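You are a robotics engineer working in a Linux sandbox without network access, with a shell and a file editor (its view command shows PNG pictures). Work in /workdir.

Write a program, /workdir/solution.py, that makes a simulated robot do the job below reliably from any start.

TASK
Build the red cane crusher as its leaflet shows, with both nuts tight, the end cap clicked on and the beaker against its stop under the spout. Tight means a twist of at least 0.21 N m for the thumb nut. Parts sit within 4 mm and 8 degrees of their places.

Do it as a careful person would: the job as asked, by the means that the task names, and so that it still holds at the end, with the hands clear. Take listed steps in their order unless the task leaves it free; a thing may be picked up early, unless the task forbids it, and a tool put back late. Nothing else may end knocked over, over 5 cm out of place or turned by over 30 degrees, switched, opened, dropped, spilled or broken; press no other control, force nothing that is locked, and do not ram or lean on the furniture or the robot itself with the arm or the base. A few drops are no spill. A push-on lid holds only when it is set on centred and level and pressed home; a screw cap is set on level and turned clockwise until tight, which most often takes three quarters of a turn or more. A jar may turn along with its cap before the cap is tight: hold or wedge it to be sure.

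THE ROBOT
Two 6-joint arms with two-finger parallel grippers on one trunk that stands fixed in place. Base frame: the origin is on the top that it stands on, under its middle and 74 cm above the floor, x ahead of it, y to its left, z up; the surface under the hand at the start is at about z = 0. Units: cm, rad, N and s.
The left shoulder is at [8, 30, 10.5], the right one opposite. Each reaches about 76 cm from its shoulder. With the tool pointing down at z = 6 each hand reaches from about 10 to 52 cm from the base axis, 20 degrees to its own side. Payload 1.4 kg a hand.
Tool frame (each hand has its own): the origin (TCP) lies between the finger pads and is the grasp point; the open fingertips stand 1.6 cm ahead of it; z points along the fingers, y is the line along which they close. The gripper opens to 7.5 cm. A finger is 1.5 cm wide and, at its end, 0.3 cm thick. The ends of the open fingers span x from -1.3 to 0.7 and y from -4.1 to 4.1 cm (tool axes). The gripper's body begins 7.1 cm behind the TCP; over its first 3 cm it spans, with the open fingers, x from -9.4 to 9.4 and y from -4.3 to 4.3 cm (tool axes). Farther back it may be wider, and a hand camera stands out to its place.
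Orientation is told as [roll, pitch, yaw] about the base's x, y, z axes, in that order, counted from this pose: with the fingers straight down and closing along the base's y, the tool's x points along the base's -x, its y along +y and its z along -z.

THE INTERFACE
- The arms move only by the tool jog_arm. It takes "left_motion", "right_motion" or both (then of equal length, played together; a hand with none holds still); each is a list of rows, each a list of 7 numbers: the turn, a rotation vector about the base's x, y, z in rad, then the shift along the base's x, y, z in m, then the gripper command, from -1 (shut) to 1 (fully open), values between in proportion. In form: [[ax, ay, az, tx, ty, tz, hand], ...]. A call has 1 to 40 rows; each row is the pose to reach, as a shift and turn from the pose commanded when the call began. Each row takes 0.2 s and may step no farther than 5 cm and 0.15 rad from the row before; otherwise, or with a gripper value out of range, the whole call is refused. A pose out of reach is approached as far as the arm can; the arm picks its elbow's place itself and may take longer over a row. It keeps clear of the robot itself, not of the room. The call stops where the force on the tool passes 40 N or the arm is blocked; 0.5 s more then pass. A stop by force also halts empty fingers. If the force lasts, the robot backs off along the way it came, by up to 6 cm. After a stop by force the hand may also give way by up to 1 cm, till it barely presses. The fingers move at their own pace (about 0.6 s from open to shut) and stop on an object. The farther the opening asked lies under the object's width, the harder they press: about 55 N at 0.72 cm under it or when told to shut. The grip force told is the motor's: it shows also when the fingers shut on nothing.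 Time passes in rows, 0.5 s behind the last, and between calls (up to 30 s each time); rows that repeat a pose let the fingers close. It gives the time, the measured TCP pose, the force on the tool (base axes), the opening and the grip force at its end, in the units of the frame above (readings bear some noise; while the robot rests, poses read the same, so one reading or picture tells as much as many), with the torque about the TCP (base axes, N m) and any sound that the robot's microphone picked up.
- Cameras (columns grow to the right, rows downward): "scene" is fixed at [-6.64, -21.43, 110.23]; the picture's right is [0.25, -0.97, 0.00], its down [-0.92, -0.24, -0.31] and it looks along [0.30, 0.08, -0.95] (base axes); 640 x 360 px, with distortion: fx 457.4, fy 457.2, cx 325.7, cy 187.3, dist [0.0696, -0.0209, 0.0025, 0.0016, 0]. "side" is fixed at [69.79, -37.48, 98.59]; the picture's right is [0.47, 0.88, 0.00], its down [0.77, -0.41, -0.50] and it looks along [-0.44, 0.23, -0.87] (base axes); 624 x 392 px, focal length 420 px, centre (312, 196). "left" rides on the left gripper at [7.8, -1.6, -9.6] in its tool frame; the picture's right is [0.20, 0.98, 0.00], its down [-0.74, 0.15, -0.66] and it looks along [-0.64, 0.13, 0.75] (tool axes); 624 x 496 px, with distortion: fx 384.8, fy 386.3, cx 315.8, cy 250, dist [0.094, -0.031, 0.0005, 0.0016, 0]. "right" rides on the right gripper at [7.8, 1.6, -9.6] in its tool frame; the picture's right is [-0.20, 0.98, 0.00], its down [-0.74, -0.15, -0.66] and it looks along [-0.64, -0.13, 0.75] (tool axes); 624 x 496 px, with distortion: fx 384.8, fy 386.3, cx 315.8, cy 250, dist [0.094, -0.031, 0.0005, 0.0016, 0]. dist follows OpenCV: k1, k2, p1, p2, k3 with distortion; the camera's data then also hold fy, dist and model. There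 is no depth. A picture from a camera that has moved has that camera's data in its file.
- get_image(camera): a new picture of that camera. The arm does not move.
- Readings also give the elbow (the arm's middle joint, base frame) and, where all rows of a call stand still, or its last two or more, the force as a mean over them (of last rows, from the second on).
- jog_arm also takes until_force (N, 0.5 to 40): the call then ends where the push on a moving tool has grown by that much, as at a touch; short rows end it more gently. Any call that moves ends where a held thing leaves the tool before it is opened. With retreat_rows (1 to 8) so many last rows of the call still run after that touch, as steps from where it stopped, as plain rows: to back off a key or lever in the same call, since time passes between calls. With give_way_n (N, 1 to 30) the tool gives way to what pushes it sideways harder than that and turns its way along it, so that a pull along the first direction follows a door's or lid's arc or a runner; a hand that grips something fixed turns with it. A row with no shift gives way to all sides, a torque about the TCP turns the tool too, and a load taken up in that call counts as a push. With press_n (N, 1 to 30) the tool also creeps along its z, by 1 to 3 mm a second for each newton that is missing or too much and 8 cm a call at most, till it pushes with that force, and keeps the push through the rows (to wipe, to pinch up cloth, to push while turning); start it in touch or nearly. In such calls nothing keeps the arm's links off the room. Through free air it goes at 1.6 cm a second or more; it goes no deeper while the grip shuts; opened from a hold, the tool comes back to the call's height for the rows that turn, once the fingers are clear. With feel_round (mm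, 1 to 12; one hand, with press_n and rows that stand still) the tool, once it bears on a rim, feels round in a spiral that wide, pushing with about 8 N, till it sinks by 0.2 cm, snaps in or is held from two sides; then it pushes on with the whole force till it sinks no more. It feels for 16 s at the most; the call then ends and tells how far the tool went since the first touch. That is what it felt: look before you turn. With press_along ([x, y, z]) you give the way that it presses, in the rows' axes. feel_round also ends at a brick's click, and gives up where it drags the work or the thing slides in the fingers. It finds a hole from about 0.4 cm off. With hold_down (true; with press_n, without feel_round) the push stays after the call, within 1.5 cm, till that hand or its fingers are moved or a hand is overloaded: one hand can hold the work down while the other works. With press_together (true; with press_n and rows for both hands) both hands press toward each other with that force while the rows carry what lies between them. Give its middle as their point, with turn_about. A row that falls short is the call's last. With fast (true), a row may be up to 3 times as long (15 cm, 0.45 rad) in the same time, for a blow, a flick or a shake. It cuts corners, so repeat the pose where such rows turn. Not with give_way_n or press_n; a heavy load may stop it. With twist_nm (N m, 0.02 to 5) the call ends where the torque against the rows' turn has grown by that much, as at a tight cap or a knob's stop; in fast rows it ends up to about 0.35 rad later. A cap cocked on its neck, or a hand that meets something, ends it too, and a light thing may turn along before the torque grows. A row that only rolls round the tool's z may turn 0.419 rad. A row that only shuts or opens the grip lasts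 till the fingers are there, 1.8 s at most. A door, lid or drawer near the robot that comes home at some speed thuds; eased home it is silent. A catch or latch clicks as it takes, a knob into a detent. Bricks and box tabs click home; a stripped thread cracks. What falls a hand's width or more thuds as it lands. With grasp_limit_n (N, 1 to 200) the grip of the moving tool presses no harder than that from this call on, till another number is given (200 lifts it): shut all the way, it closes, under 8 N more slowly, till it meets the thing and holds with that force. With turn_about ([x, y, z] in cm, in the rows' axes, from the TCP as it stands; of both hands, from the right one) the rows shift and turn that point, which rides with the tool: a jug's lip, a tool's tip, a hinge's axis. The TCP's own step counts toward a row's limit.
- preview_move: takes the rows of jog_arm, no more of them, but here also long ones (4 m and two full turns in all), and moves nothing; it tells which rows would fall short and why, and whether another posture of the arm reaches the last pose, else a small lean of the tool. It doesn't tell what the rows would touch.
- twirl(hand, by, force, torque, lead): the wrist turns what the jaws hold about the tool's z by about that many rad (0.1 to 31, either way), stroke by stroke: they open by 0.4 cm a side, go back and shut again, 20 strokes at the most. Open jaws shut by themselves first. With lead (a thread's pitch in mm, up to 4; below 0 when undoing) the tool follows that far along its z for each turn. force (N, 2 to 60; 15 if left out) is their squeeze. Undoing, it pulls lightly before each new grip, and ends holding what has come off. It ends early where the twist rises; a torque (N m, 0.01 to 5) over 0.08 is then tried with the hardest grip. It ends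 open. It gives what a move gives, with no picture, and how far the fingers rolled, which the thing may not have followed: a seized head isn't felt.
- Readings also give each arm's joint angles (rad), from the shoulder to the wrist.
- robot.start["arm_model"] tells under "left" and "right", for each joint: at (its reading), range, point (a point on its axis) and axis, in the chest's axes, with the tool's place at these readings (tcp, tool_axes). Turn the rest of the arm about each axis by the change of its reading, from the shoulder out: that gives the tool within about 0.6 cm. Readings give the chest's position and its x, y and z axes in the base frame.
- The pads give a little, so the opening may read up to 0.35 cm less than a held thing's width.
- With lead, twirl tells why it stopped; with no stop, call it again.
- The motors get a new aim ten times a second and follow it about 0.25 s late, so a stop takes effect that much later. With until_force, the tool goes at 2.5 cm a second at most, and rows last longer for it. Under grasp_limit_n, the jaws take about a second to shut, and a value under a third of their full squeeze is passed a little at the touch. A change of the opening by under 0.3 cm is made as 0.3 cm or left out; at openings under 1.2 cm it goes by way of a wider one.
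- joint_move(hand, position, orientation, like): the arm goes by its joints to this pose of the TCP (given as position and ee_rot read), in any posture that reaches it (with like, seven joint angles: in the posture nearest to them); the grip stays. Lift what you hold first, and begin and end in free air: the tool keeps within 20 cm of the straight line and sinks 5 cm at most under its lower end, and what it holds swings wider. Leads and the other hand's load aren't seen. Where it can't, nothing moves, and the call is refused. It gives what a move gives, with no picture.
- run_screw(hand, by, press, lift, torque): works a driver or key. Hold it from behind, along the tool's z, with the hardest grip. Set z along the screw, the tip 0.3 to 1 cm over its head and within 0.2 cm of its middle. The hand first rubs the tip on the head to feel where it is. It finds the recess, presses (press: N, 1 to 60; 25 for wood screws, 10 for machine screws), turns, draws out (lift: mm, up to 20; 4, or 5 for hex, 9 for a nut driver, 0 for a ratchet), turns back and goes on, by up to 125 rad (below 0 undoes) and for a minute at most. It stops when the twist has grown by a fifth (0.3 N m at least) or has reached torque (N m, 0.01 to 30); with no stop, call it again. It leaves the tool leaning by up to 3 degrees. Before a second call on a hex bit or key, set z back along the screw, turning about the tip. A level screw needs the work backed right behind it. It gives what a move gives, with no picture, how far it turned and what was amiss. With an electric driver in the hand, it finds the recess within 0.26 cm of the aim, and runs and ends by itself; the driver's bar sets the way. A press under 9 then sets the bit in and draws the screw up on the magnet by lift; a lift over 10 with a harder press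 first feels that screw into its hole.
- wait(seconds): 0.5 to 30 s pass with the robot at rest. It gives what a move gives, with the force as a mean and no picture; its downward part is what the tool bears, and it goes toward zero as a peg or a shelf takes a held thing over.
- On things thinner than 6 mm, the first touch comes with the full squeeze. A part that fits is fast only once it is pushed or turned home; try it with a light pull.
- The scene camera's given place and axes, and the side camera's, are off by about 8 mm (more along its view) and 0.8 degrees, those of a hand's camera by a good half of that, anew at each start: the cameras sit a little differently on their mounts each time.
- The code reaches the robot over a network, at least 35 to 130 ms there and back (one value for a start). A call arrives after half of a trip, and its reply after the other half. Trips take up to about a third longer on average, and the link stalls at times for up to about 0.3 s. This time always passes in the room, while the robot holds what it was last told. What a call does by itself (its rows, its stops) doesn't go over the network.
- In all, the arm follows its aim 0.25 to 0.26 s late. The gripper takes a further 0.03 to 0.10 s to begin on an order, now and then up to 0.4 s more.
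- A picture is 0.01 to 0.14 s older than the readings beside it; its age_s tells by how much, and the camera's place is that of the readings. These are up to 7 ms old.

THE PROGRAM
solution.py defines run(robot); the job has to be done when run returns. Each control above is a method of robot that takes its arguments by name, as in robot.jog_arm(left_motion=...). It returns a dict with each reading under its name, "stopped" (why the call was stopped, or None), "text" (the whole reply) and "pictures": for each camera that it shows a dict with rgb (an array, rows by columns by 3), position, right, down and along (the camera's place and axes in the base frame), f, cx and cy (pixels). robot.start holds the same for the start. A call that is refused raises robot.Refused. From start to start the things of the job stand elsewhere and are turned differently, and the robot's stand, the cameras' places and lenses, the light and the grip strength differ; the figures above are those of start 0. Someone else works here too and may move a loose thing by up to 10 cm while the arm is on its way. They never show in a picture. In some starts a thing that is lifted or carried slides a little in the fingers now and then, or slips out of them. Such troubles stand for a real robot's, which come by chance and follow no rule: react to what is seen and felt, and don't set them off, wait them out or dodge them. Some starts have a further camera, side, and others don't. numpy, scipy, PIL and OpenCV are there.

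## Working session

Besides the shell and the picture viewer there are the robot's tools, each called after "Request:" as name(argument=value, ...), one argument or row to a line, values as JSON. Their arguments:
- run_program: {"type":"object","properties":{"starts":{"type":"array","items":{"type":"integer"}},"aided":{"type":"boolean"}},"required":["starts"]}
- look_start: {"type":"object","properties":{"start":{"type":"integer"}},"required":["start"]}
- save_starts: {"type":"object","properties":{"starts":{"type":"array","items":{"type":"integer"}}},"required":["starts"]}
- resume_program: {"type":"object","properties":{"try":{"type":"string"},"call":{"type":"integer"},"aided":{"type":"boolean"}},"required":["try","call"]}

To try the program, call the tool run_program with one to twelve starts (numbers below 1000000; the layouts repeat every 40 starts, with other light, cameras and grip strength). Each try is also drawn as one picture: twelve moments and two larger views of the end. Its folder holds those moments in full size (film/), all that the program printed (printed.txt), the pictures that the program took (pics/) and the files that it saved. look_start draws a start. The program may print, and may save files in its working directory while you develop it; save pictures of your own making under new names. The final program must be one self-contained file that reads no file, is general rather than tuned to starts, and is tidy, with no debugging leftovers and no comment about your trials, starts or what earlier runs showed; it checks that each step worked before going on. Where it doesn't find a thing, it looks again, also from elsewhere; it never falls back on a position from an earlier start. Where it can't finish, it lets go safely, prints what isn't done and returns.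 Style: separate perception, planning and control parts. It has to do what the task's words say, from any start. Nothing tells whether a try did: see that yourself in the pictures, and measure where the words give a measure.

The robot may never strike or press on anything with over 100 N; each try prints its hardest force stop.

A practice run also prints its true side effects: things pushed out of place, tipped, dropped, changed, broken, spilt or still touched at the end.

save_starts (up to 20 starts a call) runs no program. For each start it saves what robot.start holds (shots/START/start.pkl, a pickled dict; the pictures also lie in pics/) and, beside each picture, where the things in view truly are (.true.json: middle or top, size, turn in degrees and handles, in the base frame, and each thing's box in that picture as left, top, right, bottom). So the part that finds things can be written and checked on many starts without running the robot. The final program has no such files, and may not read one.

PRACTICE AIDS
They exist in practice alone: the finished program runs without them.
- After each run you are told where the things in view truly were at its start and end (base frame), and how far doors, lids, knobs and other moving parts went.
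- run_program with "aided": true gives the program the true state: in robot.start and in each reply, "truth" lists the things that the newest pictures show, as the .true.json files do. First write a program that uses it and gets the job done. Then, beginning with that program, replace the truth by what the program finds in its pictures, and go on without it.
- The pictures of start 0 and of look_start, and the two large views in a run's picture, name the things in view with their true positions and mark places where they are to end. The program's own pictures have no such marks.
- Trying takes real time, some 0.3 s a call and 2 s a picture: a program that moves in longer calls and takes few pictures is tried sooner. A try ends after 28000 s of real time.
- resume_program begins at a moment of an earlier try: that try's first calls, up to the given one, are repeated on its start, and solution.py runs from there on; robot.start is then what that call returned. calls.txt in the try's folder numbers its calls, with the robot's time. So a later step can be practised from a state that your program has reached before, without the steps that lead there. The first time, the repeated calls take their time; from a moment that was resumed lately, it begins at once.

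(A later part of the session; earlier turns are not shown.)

```bash
cd /workdir && cat src/i_drive.py src/j_hands.py src/j_scout.py
```

```text
# ======================================================================================================================
# Control: moving the arms
# ======================================================================================================================

class Driver:
    """Moves the arms, keeps their readings and takes their pictures. Postures are true joints unless called read."""
    STIFFNESS = np.array([250.0, 250.0, 250.0, 10.0, 10.0, 10.0])
    LAG = np.array([0.05, 0.1, 0.1, 0.28, 0.25, 0.3]) * DEG

    def __init__(self, robot):
        self.robot, self.readings = robot, dict(robot.start)
        self.lenses = {hand: robot.start["pictures"][hand] for hand in HANDS}
        self.arms, self.drawn = ({hand: Arm(hand) for hand in HANDS} for _ in range(2))
        self.aim = {hand: self.read(hand) for hand in HANDS}
        self.lead = {hand: np.zeros(6) for hand in HANDS}
        self.push = {hand: np.zeros(3) for hand in HANDS}
        self.asked = dict.fromkeys(HANDS, FULL_OPENING)
        self.load = dict.fromkeys(HANDS, 0.0)
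        self.wish = {hand: self.joints(hand) for hand in HANDS}
        self.sounds = []

    def read(self, hand):
        axes = Rotation.from_euler("xyz", self.readings[f"{hand}_ee_rot"]).as_matrix() @ TOOL_DOWN
        return self.drawn[hand].joints_for(pose(self.readings[f"{hand}_position"], axes))

    def joints(self, hand):
        return self.arms[hand].true_joints(self.read(hand), self.load[hand])

    def give(self, hand, q):
        """By how much the load and the push keep the joints from their aims."""
        arm = self.arms[hand]
        pushing = self.push[hand] @ arm.jacobian(q, arm.tool(q)[..., :3, 3])[..., 3:, :] / 100
        return (arm.torques(q, self.load[hand]) - arm.torques(q) - pushing) / self.STIFFNESS

    def relax(self, hand):
        """Aims the arm where it is, so that it neither bears nor presses on anything."""
        q = self.joints(hand)
        self.load[hand], self.push[hand] = 0.0, np.zeros(3)
        self.play(hand, [q] * 2)

    def tool(self, hand):
        return self.arms[hand].tool(self.joints(hand))

    def opening(self, hand):
        return self.readings[f"{hand}_opening"]

    def balls(self, hand):
        return self.arms[hand].balls(self.joints(hand), hand_balls(hand, self.opening(hand)))

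    def picture(self, hand):
        shot = self.robot.get_image(camera=hand)["pictures"][hand]
        frame = Frame(self.tool(hand) @ self.arms[hand].mount(), doubt(0.2 * DEG, 0.08))
        return Picture(shot, hand, self.read(hand), frame, [self.balls(each) for each in HANDS])

    def play(self, hand, postures, openings=None, **options):
        """Aims at one posture after the other, 0.2 s each. Returns why the arm stopped early, or None."""
        postures = np.array(postures)
        if np.isnan(postures).any():
            raise Trouble(f"the {hand} arm cannot reach there")
        aims = self.arms[hand].read_joints(postures, self.load[hand]) - self.give(hand, postures)
        for aim, step in zip(aims, np.diff(postures, axis=0, prepend=[self.wish[hand]])):
            self.lead[hand] = np.clip(self.lead[hand] + step, -self.LAG, self.LAG)
            aim[:] = np.clip(aim + self.lead[hand], JOINT_LOW - 0.012, JOINT_HIGH + 0.012)
        self.wish[hand] = postures[-1]
        openings = np.broadcast_to(self.asked[hand] if openings is None else openings, len(aims))
        steps = step_between(*(self.drawn[hand].tool(q) for q in (np.r_[[self.aim[hand]], aims[:-1]], aims)))
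        counts = np.ceil(np.maximum(norm(steps[:, :3]) / 0.135, norm(steps[:, 3:]) / 4.5) + 1e-9).astype(int)
        aims = np.concatenate([np.linspace(a, b, count + 1)[1:]
                               for a, b, count in zip([self.aim[hand], *aims], aims, counts)])
        openings = np.repeat(np.clip(openings, 0, FULL_OPENING), counts)
        for first in range(0, len(aims), 40):
            part = slice(first, first + 40)
            rows = step_between(self.drawn[hand].tool(self.aim[hand]), self.drawn[hand].tool(aims[part]))
            rows = np.c_[rows[:, :3], rows[:, 3:] / 100, 2 * openings[part] / FULL_OPENING - 1]
            try:
                reply = self.robot.jog_arm(**{f"{hand}_motion": rows.tolist()}, **options)
            except self.robot.Refused as refusal:
                raise Trouble(f"a move of the {hand} arm was refused ({refusal})") from refusal
            self.readings = {**self.readings, **reply}
            self.sounds += [reply["heard"]] if reply.get("heard") else []
            self.aim[hand], self.asked[hand] = aims[part][-1], openings[part][-1]
            stopped = reply["stopped"] or next((key for key in reply if "as far as" in key or "short" in key), None)
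            if stopped:
                self.aim[hand], self.wish[hand] = self.read(hand), self.joints(hand)
                return stopped
        return None

    def fingers(self, hand, opening):
        self.play(hand, [self.wish[hand]] * 3, opening)

    def follow(self, hand, way, speed=20.0, opening=None):
        """Goes along postures in free air at about `speed` cm a second, slowing down at each of them."""
        if len(way) < 2:
            return
        postures = []
        for a, b in zip(way, way[1:]):
            sweep = np.abs(b - a) @ [35, 30, 28, 20, 15, 10]
            count = int(np.ceil(0.62 * sweep / (0.2 * speed))) + 1
            share = np.linspace(0, 1, count + 1)[1:, None]
            postures += list(a + (b - a) * (0.4 * share + 0.6 * share ** 2 * (3 - 2 * share)))
        stopped = self.play(hand, postures + [way[-1]], opening)
        if stopped:
            raise Trouble(f"the {hand} arm stopped on its way ({stopped})")

    def line(self, hand, goal, start=None, step=0.5):
        """The postures that take the tool straight to a pose."""
        arm = self.arms[hand]
        start = arm.tool(self.wish[hand]) if start is None else start
        whole = step_between(start, goal)
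        count = int(max(norm(whole[3:]), 12 * norm(whole[:3])) / step) + 1
        q = arm.joints_for(nudged(start, whole * np.linspace(0, 1, count + 1)[1:, None]))
        if arm.room(q).min() < -0.01:
            raise Trouble(f"the {hand} arm cannot reach along its line")
        return q

    def reach(self, hand, goal, speed=5.0):
        """Takes the tool straight to a pose nearby."""
        stopped = self.play(hand, self.line(hand, goal, step=0.2 * speed))
        if stopped:
            raise Trouble(f"the {hand} arm stopped on its way ({stopped})")

    def lift(self, hand, height, load):
        self.load[hand] = load
        self.reach(hand, shifted(self.tool(hand), height * Z))


PARK = np.array([-1.1, -0.3, 1.25, 1.4, 1.57, 0.0])
FREE = 2.3


class Hands:
    """Moves the hands among the things on the table, and takes and lets go of parts."""

    def __init__(self, robot):
        self.drive, self.rng = Driver(robot), np.random.default_rng(0)
        self.arms, self.scene, self.held = self.drive.arms, Scene(), {}
        self.unseen, self.floor = [block((43, 90), (-100, 100), (0, 27.5))], 19.0
        self.last_seen = None

    def holds(self, hand):
        """Whether there is something between the fingers."""
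        drive = self.drive
        return drive.readings[f"{hand}_grip_force"] > 4 and drive.opening(hand) > drive.asked[hand] + 0.08

    def forget(self, part):
        """Takes a part off the scene, to be sought round where it was."""
        self.scene.parts.remove(part)
        self.last_seen = part.kind, part.middle()

    def in_tool(self, hand):
        """The held part's pose in the tool frame."""
        return self.arms[hand].mount() @ self.held[hand].frame.at

    def riding(self, hand, *openings):
        balls = [hand_balls(hand, opening) for opening in openings or [self.drive.opening(hand)]]
        if hand in self.held:
            own = self.held[hand].kind.balls
            balls.append(np.c_[carry(self.in_tool(hand), own[:, :3]), own[:, 3]])
        return np.concatenate(balls)

    def balls(self, hand, q=None):
        return self.arms[hand].balls(self.drive.joints(hand) if q is None else q, self.riding(hand))

    def space(self, hand, *openings, without=()):
        return Space(self.arms[hand], self.riding(hand, *openings), self.scene.solids(without) + self.unseen,
                     self.balls(OTHER[hand]), self.floor)

    def park(self, hand):
        if travel_between(self.drive.joints(hand), PARK) > 0.1:
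            self.go(hand, PARK, tidy=False)

    def make_room(self, hand, postures):
        """Parks the other arm if it stands near any of the postures."""
        near = Space(self.arms[hand], self.riding(hand), [], self.balls(OTHER[hand]), floor=-99)
        alone = Space(self.arms[hand], self.riding(hand), [], floor=-99)
        if np.any(near.clearance(postures, 3.0) < alone.clearance(postures, 3.0) - 0.01):
            self.park(OTHER[hand])

    def go(self, hand, goal, opening=None, tidy=True):
        """Takes an arm to a posture, clear of everything; the fingers change their opening in free air."""
        drive, start = self.drive, self.drive.joints(hand)
        if tidy:
            self.make_room(hand, start + (goal - start) * np.linspace(0.2, 1, 9)[:, None])
        openings = [drive.opening(hand)] + [opening] * (opening is not None)
        space, wide = self.space(hand), self.space(hand, *openings)
        if wide.line_is_free(start, goal, np.clip(wide.clearance([start, goal]).min() - 0.05, 0.8, FREE)):
            drive.follow(hand, [start, goal], opening=opening)
            return
        out = space.way_out(start, 1.0, self.rng)
        out += wide.way_out(out[-1], FREE, self.rng)[1:]
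        into = wide.way_out(goal, FREE, self.rng)[::-1]
        try:
            between = wide.path(out[-1], into[0], self.rng)
        except Trouble:
            if not tidy:
                raise
            self.park(OTHER[hand])
            between = self.space(hand, *openings).path(out[-1], into[0], self.rng)
        drive.follow(hand, out, 7.0)
        drive.follow(hand, between, 14.0 if drive.load[hand] > 0.1 else 20.0, opening)
        drive.follow(hand, into, 7.0)

    def withdraw(self, hand, gap=1.5):
        self.drive.follow(hand, self.space(hand).way_out(self.drive.joints(hand), gap, self.rng), 7.0)

    def approach(self, hand, part, grip, grasp):
        """The opening, and the step back from a grasp, with which the fingers best get round a part."""
        arm, best = self.arms[hand], (-np.inf,)
        up = unit(Z - grasp[:3, 1] * grasp[2, 1])
        backs = [rot_about(grasp[:3, 1], turn) @ unit(share * up - (1 - share) * grasp[:3, 2]) * length
                 for share, turn in ((0, 0), (0.5, 0), (1, 0), (0, 0.5), (0, -0.5)) for length in (5.0, 3.5, 2.5)]
        steps = np.array([0, 0.15, 0.3, 0.5, 0.75, 1])[:, None, None] * backs
        q = arm.joints_for(shifted(grasp, steps)).reshape(-1, 6)
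        for more in (2.0, 1.3, 0.7):
            opening = min(grip.width + more, FULL_OPENING)
            space = Space(arm, hand_balls(hand, opening), self.scene.solids())
            gaps = space.clearance(q, 1.5, SLOPE).reshape(6, -1)
            merits = 3 * np.minimum(gaps.min(0), 0.6) + np.minimum(gaps, 0.9).mean(0) + gaps[-1] + 0.1 * norm(backs)
            merits += 0.1 * more - 0.01 * np.arange(len(backs))
            if merits.max() > best[0]:
                best = merits.max(), gaps[:, merits.argmax()].min(), opening, backs[merits.argmax()]
        if best[1] < -0.15:
            raise Trouble(f"no room for the fingers round the {part.kind.name}")
        return best[2:]

    def close_on(self, hand, part, grip):
        """Shuts the fingers on a part, which from then on rides with the hand's camera."""
        drive, kind = self.drive, part.kind
        drive.fingers(hand, grip.width - (0.45 if kind is BEAKER else 1.0))
        log("closed", kind.name, round(drive.opening(hand) - grip.width, 2), drive.readings[f"{hand}_grip_force"])
        if not -0.45 < drive.opening(hand) - grip.width < 0.2:
            drive.fingers(hand, min(max(grip.width, drive.opening(hand)) + 1.0, FULL_OPENING))
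            if not part.seat:
                self.forget(part)
            raise Trouble(f"the fingers did not get the {kind.name}")
        held = inverse(drive.tool(hand)) @ part.frame.world()
        point, axis = carry(held, grip.point), held[:3, 2]
        held = shifted(turn_about(point, rot_onto(axis, unit(axis * [1, 0, 1]))) @ held, -point[1] * Y)
        mount = self.arms[hand].mount()
        turn = np.kron(np.eye(2), mount[:3, :3])
        cov = doubt(np.array([0.7, 2, 0.7]) * DEG, (0.12, 0.05, 0.12))
        cov[:3, :3] += np.outer(axis, axis) * (4 * DEG) ** 2 * (kind.fold > 0)
        part.frame = Frame(inverse(mount) @ held, turn.T @ cov @ turn, Frame(drive.tool(hand) @ mount, None))
        self.scene.parts.remove(part)
        self.held[hand] = part

    def let_go(self, hand, more=0.7):
        """Opens the fingers a little; the part stays where it is."""
        part, at = self.held[hand], self.drive.tool(hand) @ self.in_tool(hand)
        self.drive.relax(hand)
        self.drive.fingers(hand, min(self.drive.opening(hand) + 0.1 + more, FULL_OPENING))
        del self.held[hand]
        part.loosen(at)
        self.scene.parts.append(part)
        return part


def cells(xs, ys, z=2.0):
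    """Points over a part of the table, but for the robot's feet."""
    points = Chart(xs, ys, 3.0).points(z).reshape(-1, 3)
    return points[np.min([norm(points[:, :2] - foot) for foot in ((0, 0), (6, 30), (6, -30))], 0) > 6]


class Scout(Hands):
    """Looks round with the hands' cameras till it knows where everything is."""

    def look(self, hand, *wishes, tries=300):
        """Takes pictures for wishes, each told as points, number of views, distances and earlier pictures."""
        if hand in self.held:
            return []
        space, lens, pictures = self.space(hand), self.drive.lenses[hand], []
        views = [q for points, count, distances, earlier in wishes
                 for q in plan_views(space, lens, points, count, distances, self.rng, self.scene.screens(), earlier, tries)]
        for q in in_short_order(self.drive.joints(hand), views):
            with contextlib.suppress(Trouble):
                self.go(hand, q, FULL_OPENING)
                pictures.append(self.drive.picture(hand))
        return pictures

    def survey(self):
        """Calibrates the arms and finds the base, the fixtures and the parts."""
        for hand in HANDS:
            across = heading(np.pi / 2 - SIDE[hand] * self.drive.joints(hand)[0])
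            self.drive.reach(hand, nudged(self.drive.tool(hand), np.r_[-0.45 * across, -2, 0, 13]), 10.0)
        pictures, scene = [], self.scene
        for turn in range(3):
            try:
                self.sweep(pictures, ("right", "left") if turn % 2 == 0 else ("left", "right"))
                calibration = self.calibrate(pictures)
                break
            except Trouble:
                if turn == 2:
                    raise
        find_fixtures(scene, pictures)
        self.unseen, spots = [], find_plain_parts(scene, pictures, *self.table())
        level = [part for part in scene.parts if part.kind is not GEAR and abs(part.frame.at[2, 2]) > 0.9999]
        calibration.anchor([scene.base] + level, (3, 3, 2.5, 2, 1.6))
        self.examine(spots, pictures)
        if scene.missing():
            self.search(*self.table(), pictures)

    def sweep(self, pictures, order):
        """Adds pictures from high up, by each hand in turn, of the base, the leaflet and that hand's side."""
        self.park(order[1])
        pictures += self.look(order[0], (cells((18, 42), (-25, 36), 8.0), 4, (36, 55), ()))
        x, y = find_tray(pictures)[:2, 3]
        leaflet = np.array([(50 + z / 2, y + along, z) for along in range(-4, 30, 5) for z in (3, 10, 17, 24)])
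        for hand in order:
            count, side = (14, (y - 2, y + 61)) if hand == "left" else (11, (y - 56, y + 12))
            self.park(OTHER[hand])
            pictures += self.look(hand, (cells((x - 7, x + 7), (y - 8, y + 8), 8.0), 4, (24, 48), ()),
                                  (leaflet, 4, (26, 55), ()), (cells((5, 57), side), count, (26, 48), pictures), tries=500)

    def calibrate(self, pictures):
        calibration = Calibration(self.arms, pictures)
        for picture in pictures:
            postures = {picture.hand: self.arms[picture.hand].true_joints(picture.read), OTHER[picture.hand]: PARK}
            picture.place_robot([self.arms[h].balls(q, hand_balls(h, FULL_OPENING)) for h, q in postures.items()])
        base = Part(BASE, Frame(find_base(pictures), None))
        calibration.anchor([base], (20, 10, 5, 3, 3, 3, 3, 3, 3, 2.5, 2.5, 2))
        self.scene.base, self.scene.wood = base, wood_hues(pictures)
        for picture in pictures:
            picture.frame.cov = None
        return calibration

    def beware(self, spots=None):
        """Keeps the hands over whatever may stand unseen, anywhere or at the given spots."""
        tall = ({*ROLLS} & {*self.scene.missing()} if spots is None
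                else any(sign == "thick" and kinds_at(self.scene, sign, spot) for sign, spot in spots))
        self.floor = 15.0 if tall else 8.0

    def close_views(self, spot, pictures, count):
        """Adds to the pictures till so many show a spot from near by; returns those that do."""
        screens, near = self.scene.screens(), self.floor + 8
        points = spot + np.r_[2.5 * heading(np.arange(5) * 2 * np.pi / 5), [Z]]

        def good():
            return [picture for picture in pictures if norm(picture.eye() - spot) < near + 12
                    and picture.shows(points, 15).mean() > 0.8 and unhidden(points, picture.eye(), screens).mean() > 0.6]

        for hand, enough in zip(sorted(HANDS, key=lambda h: -SIDE[h] * spot[1]), (count, 2)):
            if len(good()) < enough:
                if norm(self.drive.balls(OTHER[hand])[0] - spot).min() < 25:
                    self.park(OTHER[hand])
                pictures += self.look(hand, (points, count - len(good()), (near, near + 10), good()), tries=150)
        return good()

    def inspect(self, spot, kinds, pictures, count=3):
        """Finds out from close views which of the kinds lies at a spot."""
        views = self.close_views(spot, pictures, count)
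        views += [picture for picture in best_views(pictures, spot, 2.0, 3, self.scene.screens()) if picture not in views]
        match = identify(self.scene, views, spot, kinds, True)
        if match.fit < 0.85:
            match = max(match, identify(self.scene, views, spot, kinds, False))
        log("inspect", spot, len(pictures), len(views), match.part and match.part.kind.name, match.evidence, match.fit)
        return match

    def examine(self, spots, pictures, most=20):
        """Inspects spots at which missing parts may lie; the doubtful ones last and twice."""
        scene, tried, doubtful = self.scene, [], []
        for sign, spot in spots:
            self.beware(spots)
            kinds = [kind for kind in kinds_at(scene, sign, spot)
                     if all(norm(spot - at) > 1.6 or kind not in those for at, those in tried)]
            if kinds and len(tried) < most:
                tried.append((spot, kinds))
                match = self.inspect(spot, kinds, pictures)
                if match.fit > 0.6:
                    large = match.part.kind.shape.size > 4
                    if not (accept(scene, match, 0.86, 130 if large else 60) or accept(scene, match, 0.7, 145 + 30 * large)):
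                        doubtful.append(match)
        for match in sorted(doubtful, reverse=True):
            if has_room(scene, match.part):
                kinds = [kind for kind in scene.missing() if match.part.kind.signs[0] in kind.signs]
                accept(scene, self.inspect(match.part.middle(), kinds, pictures, 5), 0.68, 60)
        self.floor = 0.0

    def search(self, xs, ys, pictures, on_crusher=False):
        """Looks over a zone afresh for the missing parts."""
        self.beware()
        points = cells(xs, ys)
        for hand in HANDS:
            mine = points[SIDE[hand] * (points[:, 1] - self.scene.base.frame.at[1, 3] / 2) > -4]
            if len(mine) > len(points) / 4:
                self.park(OTHER[hand])
                pictures += self.look(hand, (mine, min(4 + len(mine) // 40, 12), (25, 42), pictures))
        self.examine(find_plain_parts(self.scene, pictures, xs, ys, on_crusher), pictures)

    def retrieve(self, needed):
        """Seeks a lost part where it was last known and round there; a kind that is needed, all over the table."""
        scene, pictures = self.scene, []
        if self.last_seen:
            (kind, (x, y, _)), self.last_seen = self.last_seen, None
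            self.examine([(kind.signs[0], np.r_[x, y, scene.ground(np.r_[x, y, 0]) + 1.2])], pictures)
            if kind in scene.missing():
                self.search((max(x - 15, 0), x + 15), (y - 15, y + 15), pictures, True)
            if kind in scene.missing():
                self.search(*self.table(), pictures, True)
        elif not scene.loose(needed):
            self.search(*self.table(), pictures, True)

    def view(self, thing, distances, count=2):
        """Fresh pictures of a thing, by the nearer hand if it is free."""
        middle, pictures = thing.middle(), []
        points = middle + 1.15 * (carry(thing.frame.world(), thing.kind.corners[::3]) - middle)
        for hand in sorted(HANDS, key=lambda each: -SIDE[each] * middle[1]):
            if len(pictures) < count and hand not in self.held:
                self.park(OTHER[hand])
                pictures += self.look(hand, (points, count, distances, ()), tries=150)
        return pictures

    def check_base(self):
        """Looks whether the base stands where it did, and finds it if it does not."""
        base, before = self.scene.base, self.scene.base.frame.at
        pictures = self.view(base, (30, 45))
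        if pictures and find_crusher(self.scene, pictures)[base][0] < 0.42:
            base.frame.at = before
            find_base_again(self.scene, self.view(base, (38, 52), 5))

    def table(self):
        """The spans of x and y in which parts may lie."""
        return (3, 60), self.scene.base.frame.at[1, 3] + np.array([-58, 62])
```

```bash
cd /workdir && cat src/b_arm.py src/g_track.py && cat dev/fake.py dev/devrun.py fk.sh mk.sh tmp/s2.py
```

```text
# ======================================================================================================================
# The robot's build
# ======================================================================================================================

SIDE = {"left": 1, "right": -1}
OTHER = {"left": "right", "right": "left"}
JOINT_LOW = np.array([-2.2, -1.3, 0.5, -1.52, 0.3, -2.04])
JOINT_HIGH = np.array([2.0, 2.0, 3.0, 1.52, 2.84, 2.04])
LINK_STEPS = np.array([[2, 0, 0], [0, 0, 26.41], [-6, 0, 24.5], [0, 0, 7.4], [0, 0, 0], [4.4, 0, 16.63]])
LINK_MASSES = ((1, (0, 0, 13), 1.5), (2, (-3, 0, 12), 1.0), (3, (0, 0, 3.7), 0.45), (5, (0, 0, 6), 1.15))
TOOL_DOWN = np.diag([-1.0, 1.0, -1.0])
FULL_OPENING = 7.5
FINGER_TIP = 1.62
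FINGER_EDGE = 0.8
# The finger, level by level along the tool's z: z, x of its slanted side, thickness.
FINGER = np.array([[-7.0, -9.3, 2.4], [-5.4, -9.3, 2.3], [-4.8, -7.5, 2.1], [-4.0, -5.8, 1.85], [-3.0, -4.5, 1.5],
                   [-1.0, -2.6, 0.75], [0.0, -1.7, 0.55], [FINGER_TIP, -0.35, 0.22]])
FOOT_PLATES = [block((2.3, 9.7), (20 * side, 40 * side), (-1, 0.4)) for side in (1, -1)]
TRUNK = FOOT_PLATES + [tube(4.2, -1, 8, at=(6, 30)), tube(4.2, -1, 8, at=(6, -30)), tube(5.3, -1, 8.5),
                       rod((1, 0, 7), (-15, 0, 53), 2.2), tube(10, 52, 74, at=(-12, 0)),
                       block((-8, 4.5), (-23, 23), (-1, 12))]


class Arm:
    """An arm's kinematics. Its values tell how it differs from its drawing: the offsets of its joints' readings, the
    joints' sag per N m, and the steps of the camera's mount and of the arm's foot."""
    EXPECTED = np.r_[np.zeros(6), np.array([0, 0.08, 0.1, 0.3, 1.0, 0.5]) * DEG, np.zeros(12)]
    SPREAD = np.r_[np.array([0.3, 1.2, 1.2, 3, 2, 2, 0.01, 0.06, 0.06, 0.2, 0.4, 0.3, 0.6, 0.6, 0.6]) * DEG,
                   [0.4] * 3, np.array([0.4, 1.0, 0.3]) * DEG, 1.5, 0.5, 0.5]

    def __init__(self, hand):
        self.hand, self.side, self.values = hand, SIDE[hand], self.EXPECTED.copy()
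        self.axes = np.array([-self.side * Z, Y, Y, Y, -self.side * X, -self.side * Z])
        self.failed_in = []

    def foot(self):
        return nudged(pose((6.0, 30.0 * self.side, 10.5)), self.values[18:])

    def mount(self):
        """The camera's pose in the tool frame."""
        along = unit([-0.643, 0.1332 * self.side, 0.7543])
        right = unit(np.cross(along, Z))
        return nudged(pose((7.83, -1.62 * self.side, -9.65), np.c_[right, np.cross(along, right), along]),
                      self.values[12:18])

    def frames(self, q):
        """The frames of the six links, each at its joint, and of the tool: shape (..., 7, 4, 4)."""
        turns = rot((np.asarray(q) - [0, 0, 0, 0, np.pi / 2, 0])[..., None] * self.axes)
        foot = self.foot()
        frames, axes, origin = [], foot[:3, :3], foot[:3, 3]
        for j in range(6):
            axes = axes @ turns[..., j, :, :]
            frames.append(pose(origin, axes))
            origin = origin + axes @ LINK_STEPS[j]
        return np.stack(frames + [pose(origin, axes)], -3)

    def tool(self, q):
        return self.frames(q)[..., 6, :, :]

    def jacobian(self, q, point):
        """Turn (rows 0 to 2) and shift (rows 3 to 5) of a point that rides on the tool, for each joint."""
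        frames = self.frames(q)[..., :6, :, :]
        axes = (frames[..., :3, :3] @ self.axes[..., None])[..., 0]
        return np.swapaxes(np.concatenate([axes, np.cross(axes, point[..., None, :] - frames[..., :3, 3])], -1), -1, -2)

    def torques(self, q, load=0.0):
        """The torque (N m) about each joint of the arm's weight and of a load (kg) in its fingers."""
        frames = self.frames(q)
        axes = (frames[..., :6, :3, :3] @ self.axes[..., None])[..., 0]
        torques = np.zeros(np.shape(q))
        for link, middle, mass in LINK_MASSES + ((6, (0, 0, 0), load),):
            arms = carry(frames[..., link, :, :], middle)[..., None, :] - frames[..., :6, :3, 3]
            torques += dot(np.cross(arms, -0.0981 * mass * Z), axes) * (np.arange(6) <= link)
        return torques

    def joints_for(self, t):
        """The joints that give tool poses, elbow up; NaN where out of reach."""
        t = inverse(self.foot()) @ t
        x, z = t[..., :3, 0], t[..., :3, 2]
        wrist = t[..., :3, 3] - LINK_STEPS[5, 0] * x - LINK_STEPS[5, 2] * z
        azimuth = np.arctan2(wrist[..., 1], wrist[..., 0])
        out, across = heading(azimuth), heading(azimuth + np.pi / 2)
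        link = unit(z - dot(z, across)[..., None] * across)
        fourth = wrist - LINK_STEPS[3, 2] * link
        radius, height = dot(fourth, out) - LINK_STEPS[0, 0], fourth[..., 2]
        upper, fore = norm(LINK_STEPS[1:3])
        cosine = (radius ** 2 + height ** 2 - upper ** 2 - fore ** 2) / (2 * upper * fore)
        bend = np.arccos(np.where(np.abs(cosine) < 1, cosine, np.nan))
        q2 = np.arctan2(radius, height) - np.arctan2(fore * np.sin(bend), upper + fore * np.cos(bend))
        q3 = bend + np.arctan2(-LINK_STEPS[2, 0], LINK_STEPS[2, 2])
        q4 = wrap(np.arctan2(dot(link, out), link[..., 2]) - q2 - q3)
        q5 = np.arccos(np.clip(-self.side * dot(z, across), -1, 1))
        unrolled = np.cross(across, link)
        q6 = -self.side * np.arctan2(dot(np.cross(unrolled, x), z), dot(unrolled, x))
        return np.stack([-self.side * azimuth, q2, q3, q4, q5, q6], -1)

    def true_joints(self, read, load=0.0):
        return read + self.values[:6] + self.values[6:12] * self.torques(read, load)

    def read_joints(self, true, load=0.0):
        guess = true - self.values[:6]
        return guess + true - self.true_joints(guess, load)

    def room(self, q):
        """How far true postures are from the joints' ends and from the stretched elbow and wrist."""
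        read = q - self.values[:6]
        return np.nan_to_num(np.minimum(read - JOINT_LOW, JOINT_HIGH - read).min(-1), nan=-1.0)

    def camera(self, read):
        """The camera's pose for read joints, and its step for a change of each of the values."""
        true, foot = self.true_joints(read), self.foot()
        tool = self.tool(true)
        camera = tool @ self.mount()
        rates, by_foot = self.jacobian(true, camera[:3, 3]), np.eye(6)
        by_foot[3:, :3] = -skew(camera[:3, 3] - foot[:3, 3])
        return camera, np.c_[rates, rates * self.torques(read), np.kron(np.eye(2), tool[:3, :3]), by_foot]

    def balls(self, q, riding):
        """Middles and radii of balls that fill the arm, with the balls that ride on the tool first."""
        frames = self.frames(q)
        groups = [(6, riding)] + [(link, LINK_BALLS[link]) for link in (3, 2, 1)]
        return (np.concatenate([carry(frames[..., link, :, :], balls[:, :3]) for link, balls in groups], -2),
                np.concatenate([balls[:, 3] for _, balls in groups]))


def _finger_balls():
    balls, z = [], FINGER_TIP - 0.11
    while z > -6.5:
        back, thickness = (np.interp(z, FINGER[:, 0], FINGER[:, k]) for k in (1, 2))
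        radius, pitch = thickness / 2, max(0.4, thickness * 0.75)
        first, last = back + 1.2 * radius, FINGER_EDGE - radius
        balls += [(x, radius, z, radius) for x in np.linspace(first, last, int(np.ceil((last - first) / pitch)) + 1)]
        z -= pitch
    return np.array(balls)


def _row_of_balls(a, b, radius, count):
    return np.c_[np.linspace(a, b, count), np.full(count, radius)]


FINGER_BALLS = _finger_balls()
PALM_BALLS = np.c_[lattice(np.linspace(-8.2, -0.4, 5), np.linspace(-3.2, 3.2, 4), [-7.2]), np.full(20, 1.4)]
LINK_BALLS = {1: np.r_[_row_of_balls((0, 0, 0), (0, 0, 22), 3.6, 6), [[0, 0, 26.4, 4.8]]],
              2: np.r_[[[-5.5, 0, 3, 4.6]], _row_of_balls((-6, 0, 8), (-6, 0, 20), 3.4, 4), [[-6, 0, 24.5, 4.6]]],
              3: np.array([[-5.5, 0, 7.0, 3.5], [-8.0, 0, 7.4, 3.5]])}


def hand_balls(hand, opening):
    """Balls (x, y, z, radius) that fill the fingers, the gripper's body and the camera, in the tool frame."""
    finger = FINGER_BALLS + [0, opening / 2, 0, 0]
    across = -SIDE[hand] * 1.8
    return np.r_[finger, finger * [1, -1, 1, 1], PALM_BALLS, _row_of_balls((-4.4, 0, -10), (-4.4, 0, -17), 3.3, 4),
                 [[-8, 0, -9.3, 1.7]], _row_of_balls((0, 0.2 * across, -12), (7, across, -11), 0.9, 6),
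                 [[9.0, across, -10.7, 2.0]]]


# ======================================================================================================================
# Perception: following the work
# ======================================================================================================================

def find_in_hand(part, picture, mount):
    """Fits a held part's pose to its hand's picture; it may have slid and swung between the pads. Tells how well the
    two then agree."""
    shape, before, pads = part.kind.shape, part.frame.at, inverse(mount)
    part.frame.parent, kept, picture.frame.cov = picture.frame, picture.frame.cov, None

    def settled(start, reaches):
        part.frame.at = start
        for some in (reaches, (2.5, 2, 1.6)):
            outlines = [Outline(picture, shape, part.frame)]
            settle(outlines, {part.frame: start}, some, keep=False)
        return agreement(outlines)[0], part.frame.at

    fit, at = settled(before, (2.5,))
    if fit < 0.75:
        fit, at = max((fit + 0.05, at), settled(before, (6, 3, 3)), key=lambda found: found[0])
    if fit < 0.6:
        steps, camera = np.arange(-1.0, 1.01, 0.1), picture.frame.at
        shifts = lattice(steps, [0], steps) @ (camera @ pads)[:3, :3].T
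        swings = [turn_about(carry(pads, 0.7 * Z), rot_about(pads[:3, 1], angle)) for angle in np.arange(-45, 46, 3) * DEG]
        found = sorted((seek(shape, camera @ swing @ before, [picture], shifts) for swing in swings), key=lambda f: -f[0])
        for _, start in found[:4]:
            other_fit, other = settled(inverse(camera) @ start, (3, 3))
            if other_fit > max(fit + 0.1, 0.5):
                fit, at = other_fit, other
    part.frame.at, picture.frame.cov = at, kept
    log("hold", round(fit, 2), step_between(mount @ before, mount @ at) * [57, 57, 57, 1, 1, 1])
    return fit


def find_crusher(scene, pictures, held=None):
    """Settles the cameras, the crusher with its parts and a held part on pictures. Tells for each part how well it
    agrees with them, and how much of its edges they show; for the base, it tells that of the whole crusher."""
    scene.base.frame.cov = doubt(np.array([0.02, 0.02, 0.3]) * DEG, (0.1, 0.1, 0.01))
    crusher, loose = [scene.base] + [part for part in scene.parts if part.seat], [held] if held else []
    priors = {each.frame: each.frame.at for each in pictures + crusher + loose}
    for picture in pictures:
        picture.frame.cov = doubt(0.5 * DEG, 0.2)

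    def outlines_of(thing):
        screens = scene.screens([thing]) + [s for part in loose if part is not thing for s in part.screens()]
        return [Outline(picture, thing.kind.shape, thing.frame, screens) for picture in pictures]

    whole = [base.take_in(parts) for base, *parts in zip(*map(outlines_of, crusher))]
    settle(whole + sum(map(outlines_of, loose), []), priors, (14, 5), keep=False)
    outlines = {thing: outlines_of(thing) for thing in crusher + loose}
    settle(sum(outlines.values(), []), priors, (5, 3, 3, 2.5, 2, 1.6), keep=False)
    found = {thing: agreement(each) for thing, each in outlines.items()}
    found[scene.base] = agreement(sum((outlines[thing] for thing in crusher), []))
    log("measure", *[f"{p.hand[0]} %.2f/%d" % agreement([outlines[t][k] for t in crusher]) for k, p in enumerate(pictures)], *[f"held {o.picture.hand[0]} %.2f/%d" % agreement([o]) for t in loose for o in outlines[t]], "bias", *[step_between(priors[p.frame], p.frame.at) * [57, 57, 57, 1, 1, 1] for p in pictures])
    snap(sum(outlines.values(), []), (crusher + loose)[-1])
    return found


def find_turn(scene, part, pictures):
    """Finds how far a seated part is turned about its axis."""
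    screens = scene.screens([part])

    def evidence(turn):
        frame = Frame(pose(part.seat.place) @ spin(turn), None, scene.base.frame)
        found = [Outline(picture, part.kind.shape, frame, screens).scores(3) for picture in pictures]
        return sum(scores.max() - 0.25 * weight for scores, weight in found)

    part.frame.at = pose(part.seat.place) @ spin(max(np.arange(-180, 180, 2) * DEG, key=evidence))


def find_in_seat(scene, part, pictures):
    """The pose, in the base's frame, in which pictures show a part in or before its seat; None if they do not."""
    shape, base, screens = part.kind.shape, scene.base.frame, scene.screens([part])
    for other, (fit, weight) in find_crusher(scene, pictures).items():
        if other.kind is CRANK and fit < 0.45 and weight > 30:
            find_turn(scene, other, pictures)
            find_crusher(scene, pictures)
    for picture in pictures:
        picture.frame.cov = doubt(0.05 * DEG, 0.02)
    shifts = np.outer(np.arange(-0.3, 1.8, 0.05), base.at[:3, :3] @ part.seat.out)
    start = seek(shape, part.frame.world(), pictures, shifts, screens)[1]
    weight, fit, frame = refine(shape, start, pictures, screens, doubt(3 * DEG, 0.2), (3, 3, 2.5, 2))
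    at = inverse(base.at) @ frame.at
    log("VERIFY", part.kind.name, fit, weight, at[:3, 3] - part.seat.place, at[:2, 2] / DEG, yaw_of(at) / DEG)
    return at if fit > 0.42 and weight > 20 else None


def sits_well(seat, at):
    """Whether a part in a pose, told in the base's frame, sits in a seat."""
    along, across = seat.offset(at)
    return along < 0.33 and across < 0.33 and at[2, 2] > np.cos(6.5 * DEG)


def find_base_again(scene, pictures):
    """Finds the base, if it was moved, in pictures from high up."""
    starts, level = [scene.base.frame.at], doubt([1e-4, 1e-4, 0.1], [2, 2, 0.01])
    with contextlib.suppress(Trouble):
        starts.append(find_base(pictures))
    found = [refine(BASE.shape, start, pictures, (), level, (20, 20, 10, 5, 3, 3, 3, 2.5, 2))
             for start in starts]
    _, fit, frame = max(found, key=lambda each: each[1])
    log("BASE", [each[1] for each in found], step_between(scene.base.frame.at, frame.at) * [57, 57, 57, 1, 1, 1])
    if fit > 0.35:
        scene.base.frame.at = frame.at


"""offline planner harness: perfect robot, perfect perception"""
exec(open('/workdir/dev/lib.py').read())
import traceback
LOGS=[]
def log(*a): LOGS.append(' '.join(str(np.round(x,2) if isinstance(x,(np.ndarray,float)) else x) for x in a))
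LENS=dict(rgb=np.zeros((496,624,3),np.uint8),f=384.8,fy=386.3,cx=315.8,cy=250,dist=[.094,-.031,0,0,0])
class FakeDriver(Driver):
    def __init__(s,robot):
        s.arms={h:Arm(h) for h in HANDS};s.lenses={h:LENS for h in HANDS};s.wish={h:PARK.copy() for h in HANDS};s.asked=dict.fromkeys(HANDS,7.5);s.load=dict.fromkeys(HANDS,0.);s.push={h:np.zeros(3) for h in HANDS};s.sounds=[];s.rows=0;s.calls=0;s.pics=0;s.width={}
        s.readings={f'{h}_{k}':v for h in HANDS for k,v in dict(grip_force=50,ft_force=np.zeros(3),moment=np.zeros(3)).items()}
    def joints(s,h): return s.wish[h]
    def read(s,h): return s.arms[h].read_joints(s.wish[h])
    def opening(s,h): return max(s.asked[h],s.width.get(h,0))
    def picture(s,h): s.pics+=1;return Picture(LENS,h,s.read(h),Frame(s.tool(h)@s.arms[h].mount(),None),[s.balls(e) for e in HANDS])
    def play(s,h,postures,openings=None,**k):
        if np.isnan(np.array(postures)).any(): raise Trouble('nan')
        s.wish[h]=np.array(postures[-1]);s.rows+=len(postures);s.calls+=1
        if openings is not None:
            s.asked[h]=float(np.ravel(openings)[-1])
            if s.asked[h]>s.width.get(h,0): s.width.pop(h,None)
        if s.push[h].any(): s.sounds.append('snap')
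Driver=FakeDriver
def find_in_hand(part,picture,mount): part.frame.parent=picture.frame;return 1.
def find_crusher(scene,pictures,held=None): return {t:(1.,100) for t in [scene.base,held]+scene.parts}
def find_in_seat(scene,part,pictures): return part.frame.at
class Fake(Builder):
    def survey(s): pass
    def sighted(s,*a): return 1.
    def close_on(s,h,part,grip): s.drive.width[h]=grip.width-.1;Builder.close_on(s,h,part,grip)
    def forget(s,part): pass
    def retrieve(s,k): pass
    def check_base(s): pass
Screwing.sight=lambda s:0.
def _t(s): s.arrive();s.nut.frame.at=pose((*s.nut.seat.place[:2],PLATE_TOP))
Screwing.tighten=_t
def scene_file(s):
    f=sorted(glob.glob(f'/workdir/runs/0[2-9][0-9]_start{s}/scene.pkl'))
    return f[-1] if f and (not '/023_' in f[-1] or not os.path.exists(f'/workdir/tmp/scene{s}.pkl')) else f'/workdir/tmp/scene{s}.pkl'
def fake(s):
    d=pickle.load(open(f'/workdir/tmp/G{s}.pkl','rb'));W=Fake(None);W.scene=unpack_scene(d);W.unseen=[];W.floor=0.
    for h in HANDS: W.arms[h].values=d['values'][h].copy()
    return W
def force(W,seat):
    W.held.clear();W.drive.width.clear();W.drive.asked=dict.fromkeys(HANDS,7.5);W.drive.wish={h:PARK.copy() for h in HANDS}
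    if not W.scene.fitted(seat):
        L=W.scene.loose(seat.kind)
        if sum(p.kind is seat.kind for p in W.scene.parts)<COUNTS[seat.kind]: L=[Part(seat.kind,None)];W.scene.parts+=L
        L[0].frame=Frame(W.scene.base.frame.at,None);L[0].sit(seat,W.scene.base)
def trial(s):
    W=fake(s);t=time.time();out=[];LOGS.clear()
    for k,seat in enumerate(SEATS):
        n=len(LOGS)
        try: W.persist(seat,4)
        except Trouble as e: out.append(f'FAIL {k}:{e}');force(W,seat)
        except Exception: out.append(traceback.format_exc()[-600:]);force(W,seat)
        else:
            T=[l[8:] for l in LOGS[n:] if l.startswith('TROUBLE')]
            if T: out.append(f'{k}:{T}')
    open(f'/workdir/tmp/fake{s}.log','w').write('\n'.join(LOGS))
    print(s,'legs',sum(l.startswith('LEG') for l in LOGS),'sim %.0f cpu %.0f'%(W.drive.rows*.2+W.drive.calls*.6,time.time()-t),*out,flush=True);return W
if __name__=='__main__' and sys.argv[0].endswith('fake.py'):
    for s in sys.argv[1:]: trial(int(s))
import sys,pickle,time,os,importlib.util,traceback,glob
def load():
    spec=importlib.util.spec_from_file_location('crusher',BUILD);m=importlib.util.module_from_spec(spec);sys.modules['crusher']=m;spec.loader.exec_module(m);return m
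LOG=open('log.txt','w')
def devlog(*a):
    print(*[np.round(x,2) if isinstance(x,(np.ndarray,float)) else x for x in a],file=LOG,flush=True)
class Spy:
    """counts calls, keeps the metadata of pictures"""
    def __init__(s,r): s.r=r;s.start=r.start;s.Refused=r.Refused;s.n=0;s.last=r.start;s.meta=[];s.drive=None;s.rec=[];s.truth=r.start.get('truth')
    def __getattr__(s,k):
        f=getattr(s.r,k)
        def call(**a):
            r=f(**a);s.n+=1
            if k=='get_image':
                c=a['camera'];s.truth=r.get('truth');s.meta.append(dict(n=s.n,cam=c,lens={x:y for x,y in r['pictures'][c].items() if x!='rgb'},last={x:y for x,y in s.last.items() if x not in('pictures','truth','text','arm_model')},truth=r.get('truth')))
                pickle.dump(s.meta,open('meta.pkl','wb'))
            else:
                s.last=r
                odd=[(x,r[x]) for x in r if not x.startswith(('left_','right_','time_s','text','pictures','truth','chest','head')) and r[x] and 'joints allow' not in x and 'stops so far' not in x and 'stopped in' not in x]
                if odd: devlog('  !',s.n,k,odd)
            return r
        return call
def which_start(robot):
    p=np.r_[robot.start['left_position'],robot.start['right_position']]
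    T=pickle.load(open('/workdir/tmp/startpos.pkl','rb'));return min(T,key=lambda s:norm(T[s]-p))
def unpack_scene(d):
    K={k.name:k for k in COUNTS};S=Scene(Part(BASE,Frame(d['base'],None)),d['wood'] if isinstance(d['wood'],tuple) else tuple(tuple(d['wood'][h]) for h in HANDS))
    S.boards=[(BOARDS[k],Frame(a,None)) for k,a in d['boards']];S.stands=[(STAND,Frame(a,None)) for a in d['stands']];S.clutter=[Solid(*c) for c in d['clutter']]
    S.parts=[Part(K[n],Frame(grounded(S,K[n],a),doubt(3*DEG,.2))) for n,a in d['parts']];return S
def dev_setup(robot,H):
    s=which_start(robot);d=pickle.load(open(f'/workdir/tmp/scene{s}.pkl','rb'))
    for h in HANDS:
        t=H.drive.tool(h);az=-SIDE[h]*H.drive.joints(h)[0]
        H.drive.play(h,H.drive.line(h,nudged(t,np.r_[-0.45*heading(az+np.pi/2),-2,0,13]),step=2))
    for h in HANDS: H.arms[h].values=d['values'][h].copy()
    H.scene=unpack_scene(d);H.unseen=[];H.floor=0.;devlog('start',s,os.getcwd());return s
NPIC=[0]
def snap(outlines,part):
    """drawn outlines, one panel a picture"""
    ims=[];name=part.kind.name[:3];centre=part.middle() if part.kind in(PLATE,CRANK) else part.frame.world()[:3,3];half=max(4.5,min(12,1.2*part.kind.shape.size))
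    for p in dict.fromkeys(o.picture for o in outlines):
        if centre is None: c,k=p.size/2,1.
        else: c,dep=p.project(centre);k=250/(half*p.focal[0]/dep)
        A=np.array([[-k,0,250+k*c[0]],[0,-k,250+k*c[1]]]);im=cv2.warpAffine((255*(p.rgb[:,:,::-1]/255.)**0.8).astype(np.uint8),A,(500,500),flags=cv2.INTER_CUBIC)
        for o in outlines:
            if o.picture is p and len(o.rows):
                for x in o.lay()[1]@A[:,:2].T+A[:,2]: cv2.circle(im,tuple(np.round(x*16).astype(int)),11,(255,255,0),-1,cv2.LINE_AA,4)
        ims.append(im)
    NPIC[0]+=1;devlog('  v%03d'%NPIC[0]);ims and cv2.imwrite('v%03d_%s.jpg'%(NPIC[0],name),np.hstack(ims))
REC=[]
def record(drive):
    play=drive.play
    def logged(hand,*a,**k):
        r=play(hand,*a,**k);R=drive.readings
        REC.append(dict(hand=hand,aim=drive.aim[hand].copy(),read=drive.read(hand),f=R[hand+'_ft_force'],m=R[hand+'_moment'],load=drive.load[hand],stop=r,t=R['time_s']));pickle.dump(REC,open('rec.pkl','wb'));return r
    drive.play=logged
def save_state(W,robot,tag):
    """checkpoint for resume_program"""
    S=W.scene;d=W.drive
    part=lambda p:(p.kind.name,p.frame.at,p.frame.cov,SEATS.index(p.seat) if p.seat else None)
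    st=dict(values={h:W.arms[h].values for h in HANDS},base=S.base.frame.at,wood=S.wood,boards=[(1 if len(sh.fine)>1 else -1,f.at) for sh,f in S.boards],stands=[f.at for _,f in S.stands],clutter=[(c.at,c.half,c.round) for c in S.clutter],parts=[],
        full=[part(p) for p in S.parts],held={h:part(p) for h,p in W.held.items()},drive={k:getattr(d,k) for k in('aim','lead','push','asked','load','wish','readings','lenses')},more={k:getattr(W,k) for k in('seated','width') if hasattr(W,k)})
    st['drive']['readings']={k:v for k,v in d.readings.items() if k not in('pictures','truth','arm_model')}
    pickle.dump(st,open('ck_%03d_%s.pkl'%(robot.n,tag),'wb'));devlog('== checkpoint',robot.n,tag,'t=%.0f cpu=%.0f'%(d.readings['time_s'],time.process_time()))
def resume(robot,f):
    st=pickle.load(open(glob.glob('/workdir/runs/'+f+'*.pkl')[0],'rb'));K={k.name:k for k in COUNTS}
    robot.start=dict(st['drive']['readings'],pictures=st['drive']['lenses']);robot.last=robot.start;robot.n=int(f.split('ck_')[1][:3]);W=Worker(robot);S=W.scene=unpack_scene(st)
    for h in HANDS: W.arms[h].values=st['values'][h]
    W.unseen=[];W.floor=0.;vars(W.drive).update(st['drive']);vars(W).update(st['more'])
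    S.parts=[Part(K[n],Frame(a,c,S.base.frame if k is not None else None),None if k is None else SEATS[k]) for n,a,c,k in st['full']]
    W.held={h:Part(K[n],Frame(a,c,Frame(W.drive.tool(h)@W.arms[h].mount(),None))) for h,(n,a,c,k) in st['held'].items()};return W
#!/bin/bash
# fk.sh [starts] : offline planner harness on two cores
cd /workdir; L=${@:-$(ls tmp/G*.pkl | tr -dc '0-9\n' | sort -n)}
echo $L | tr ' ' '\n' | MALLOC_TRIM_THRESHOLD_=300000000 MALLOC_MMAP_THRESHOLD_=300000000 xargs -P2 -n1 python3 dev/fake.py 2>&1 | sort -n | cut -c1-330
#!/bin/bash
# mk.sh FILE : dev build; solution.py loads the concatenated sources as module M and runs FILE
cd /workdir; mkdir -p build; B=/workdir/build/b$(date +%d%H%M%S).py; cat src/*.py > $B
(echo "import os;os.environ['OMP_NUM_THREADS']='1';os.environ['OPENBLAS_NUM_THREADS']='1'"; echo "BUILD='$B'"; cat dev/devrun.py; echo "M=load();M.log=devlog;M.snap=snap;globals().update({k:v for k,v in vars(M).items() if not k.startswith('__')});cv2.setNumThreads(1);np.set_printoptions(precision=2,suppress=True,linewidth=200)"; cat $1) > solution.py
python3 -m py_compile solution.py $B
def dump_scene(W,f):
    S=W.scene
    pickle.dump(dict(values={h:W.arms[h].values for h in HANDS},base=S.base.frame.at,wood=S.wood,boards=[(1 if len(sh.fine)>1 else -1,fr.at) for sh,fr in S.boards],stands=[fr.at for _,fr in S.stands],clutter=[(c.at,c.half,c.round) for c in S.clutter],parts=[(p.kind.name,p.frame.at) for p in S.parts]),open(f,'wb'))
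def run(robot):
    robot=Spy(robot);W=Worker(robot);t0=time.time()
    try: W.survey()
    except Exception as e: devlog(traceback.format_exc());print(repr(e))
    dump_scene(W,'scene.pkl');save_state(W,robot,'survey')
    print(len(robot.meta),'pics %.0f real %.0f cpu %.0f sim'%(time.time()-t0,time.process_time(),W.drive.readings['time_s']),[k.name for k in W.scene.missing()],__import__('resource').getrusage(0).ru_maxrss>>10,'MB')
```

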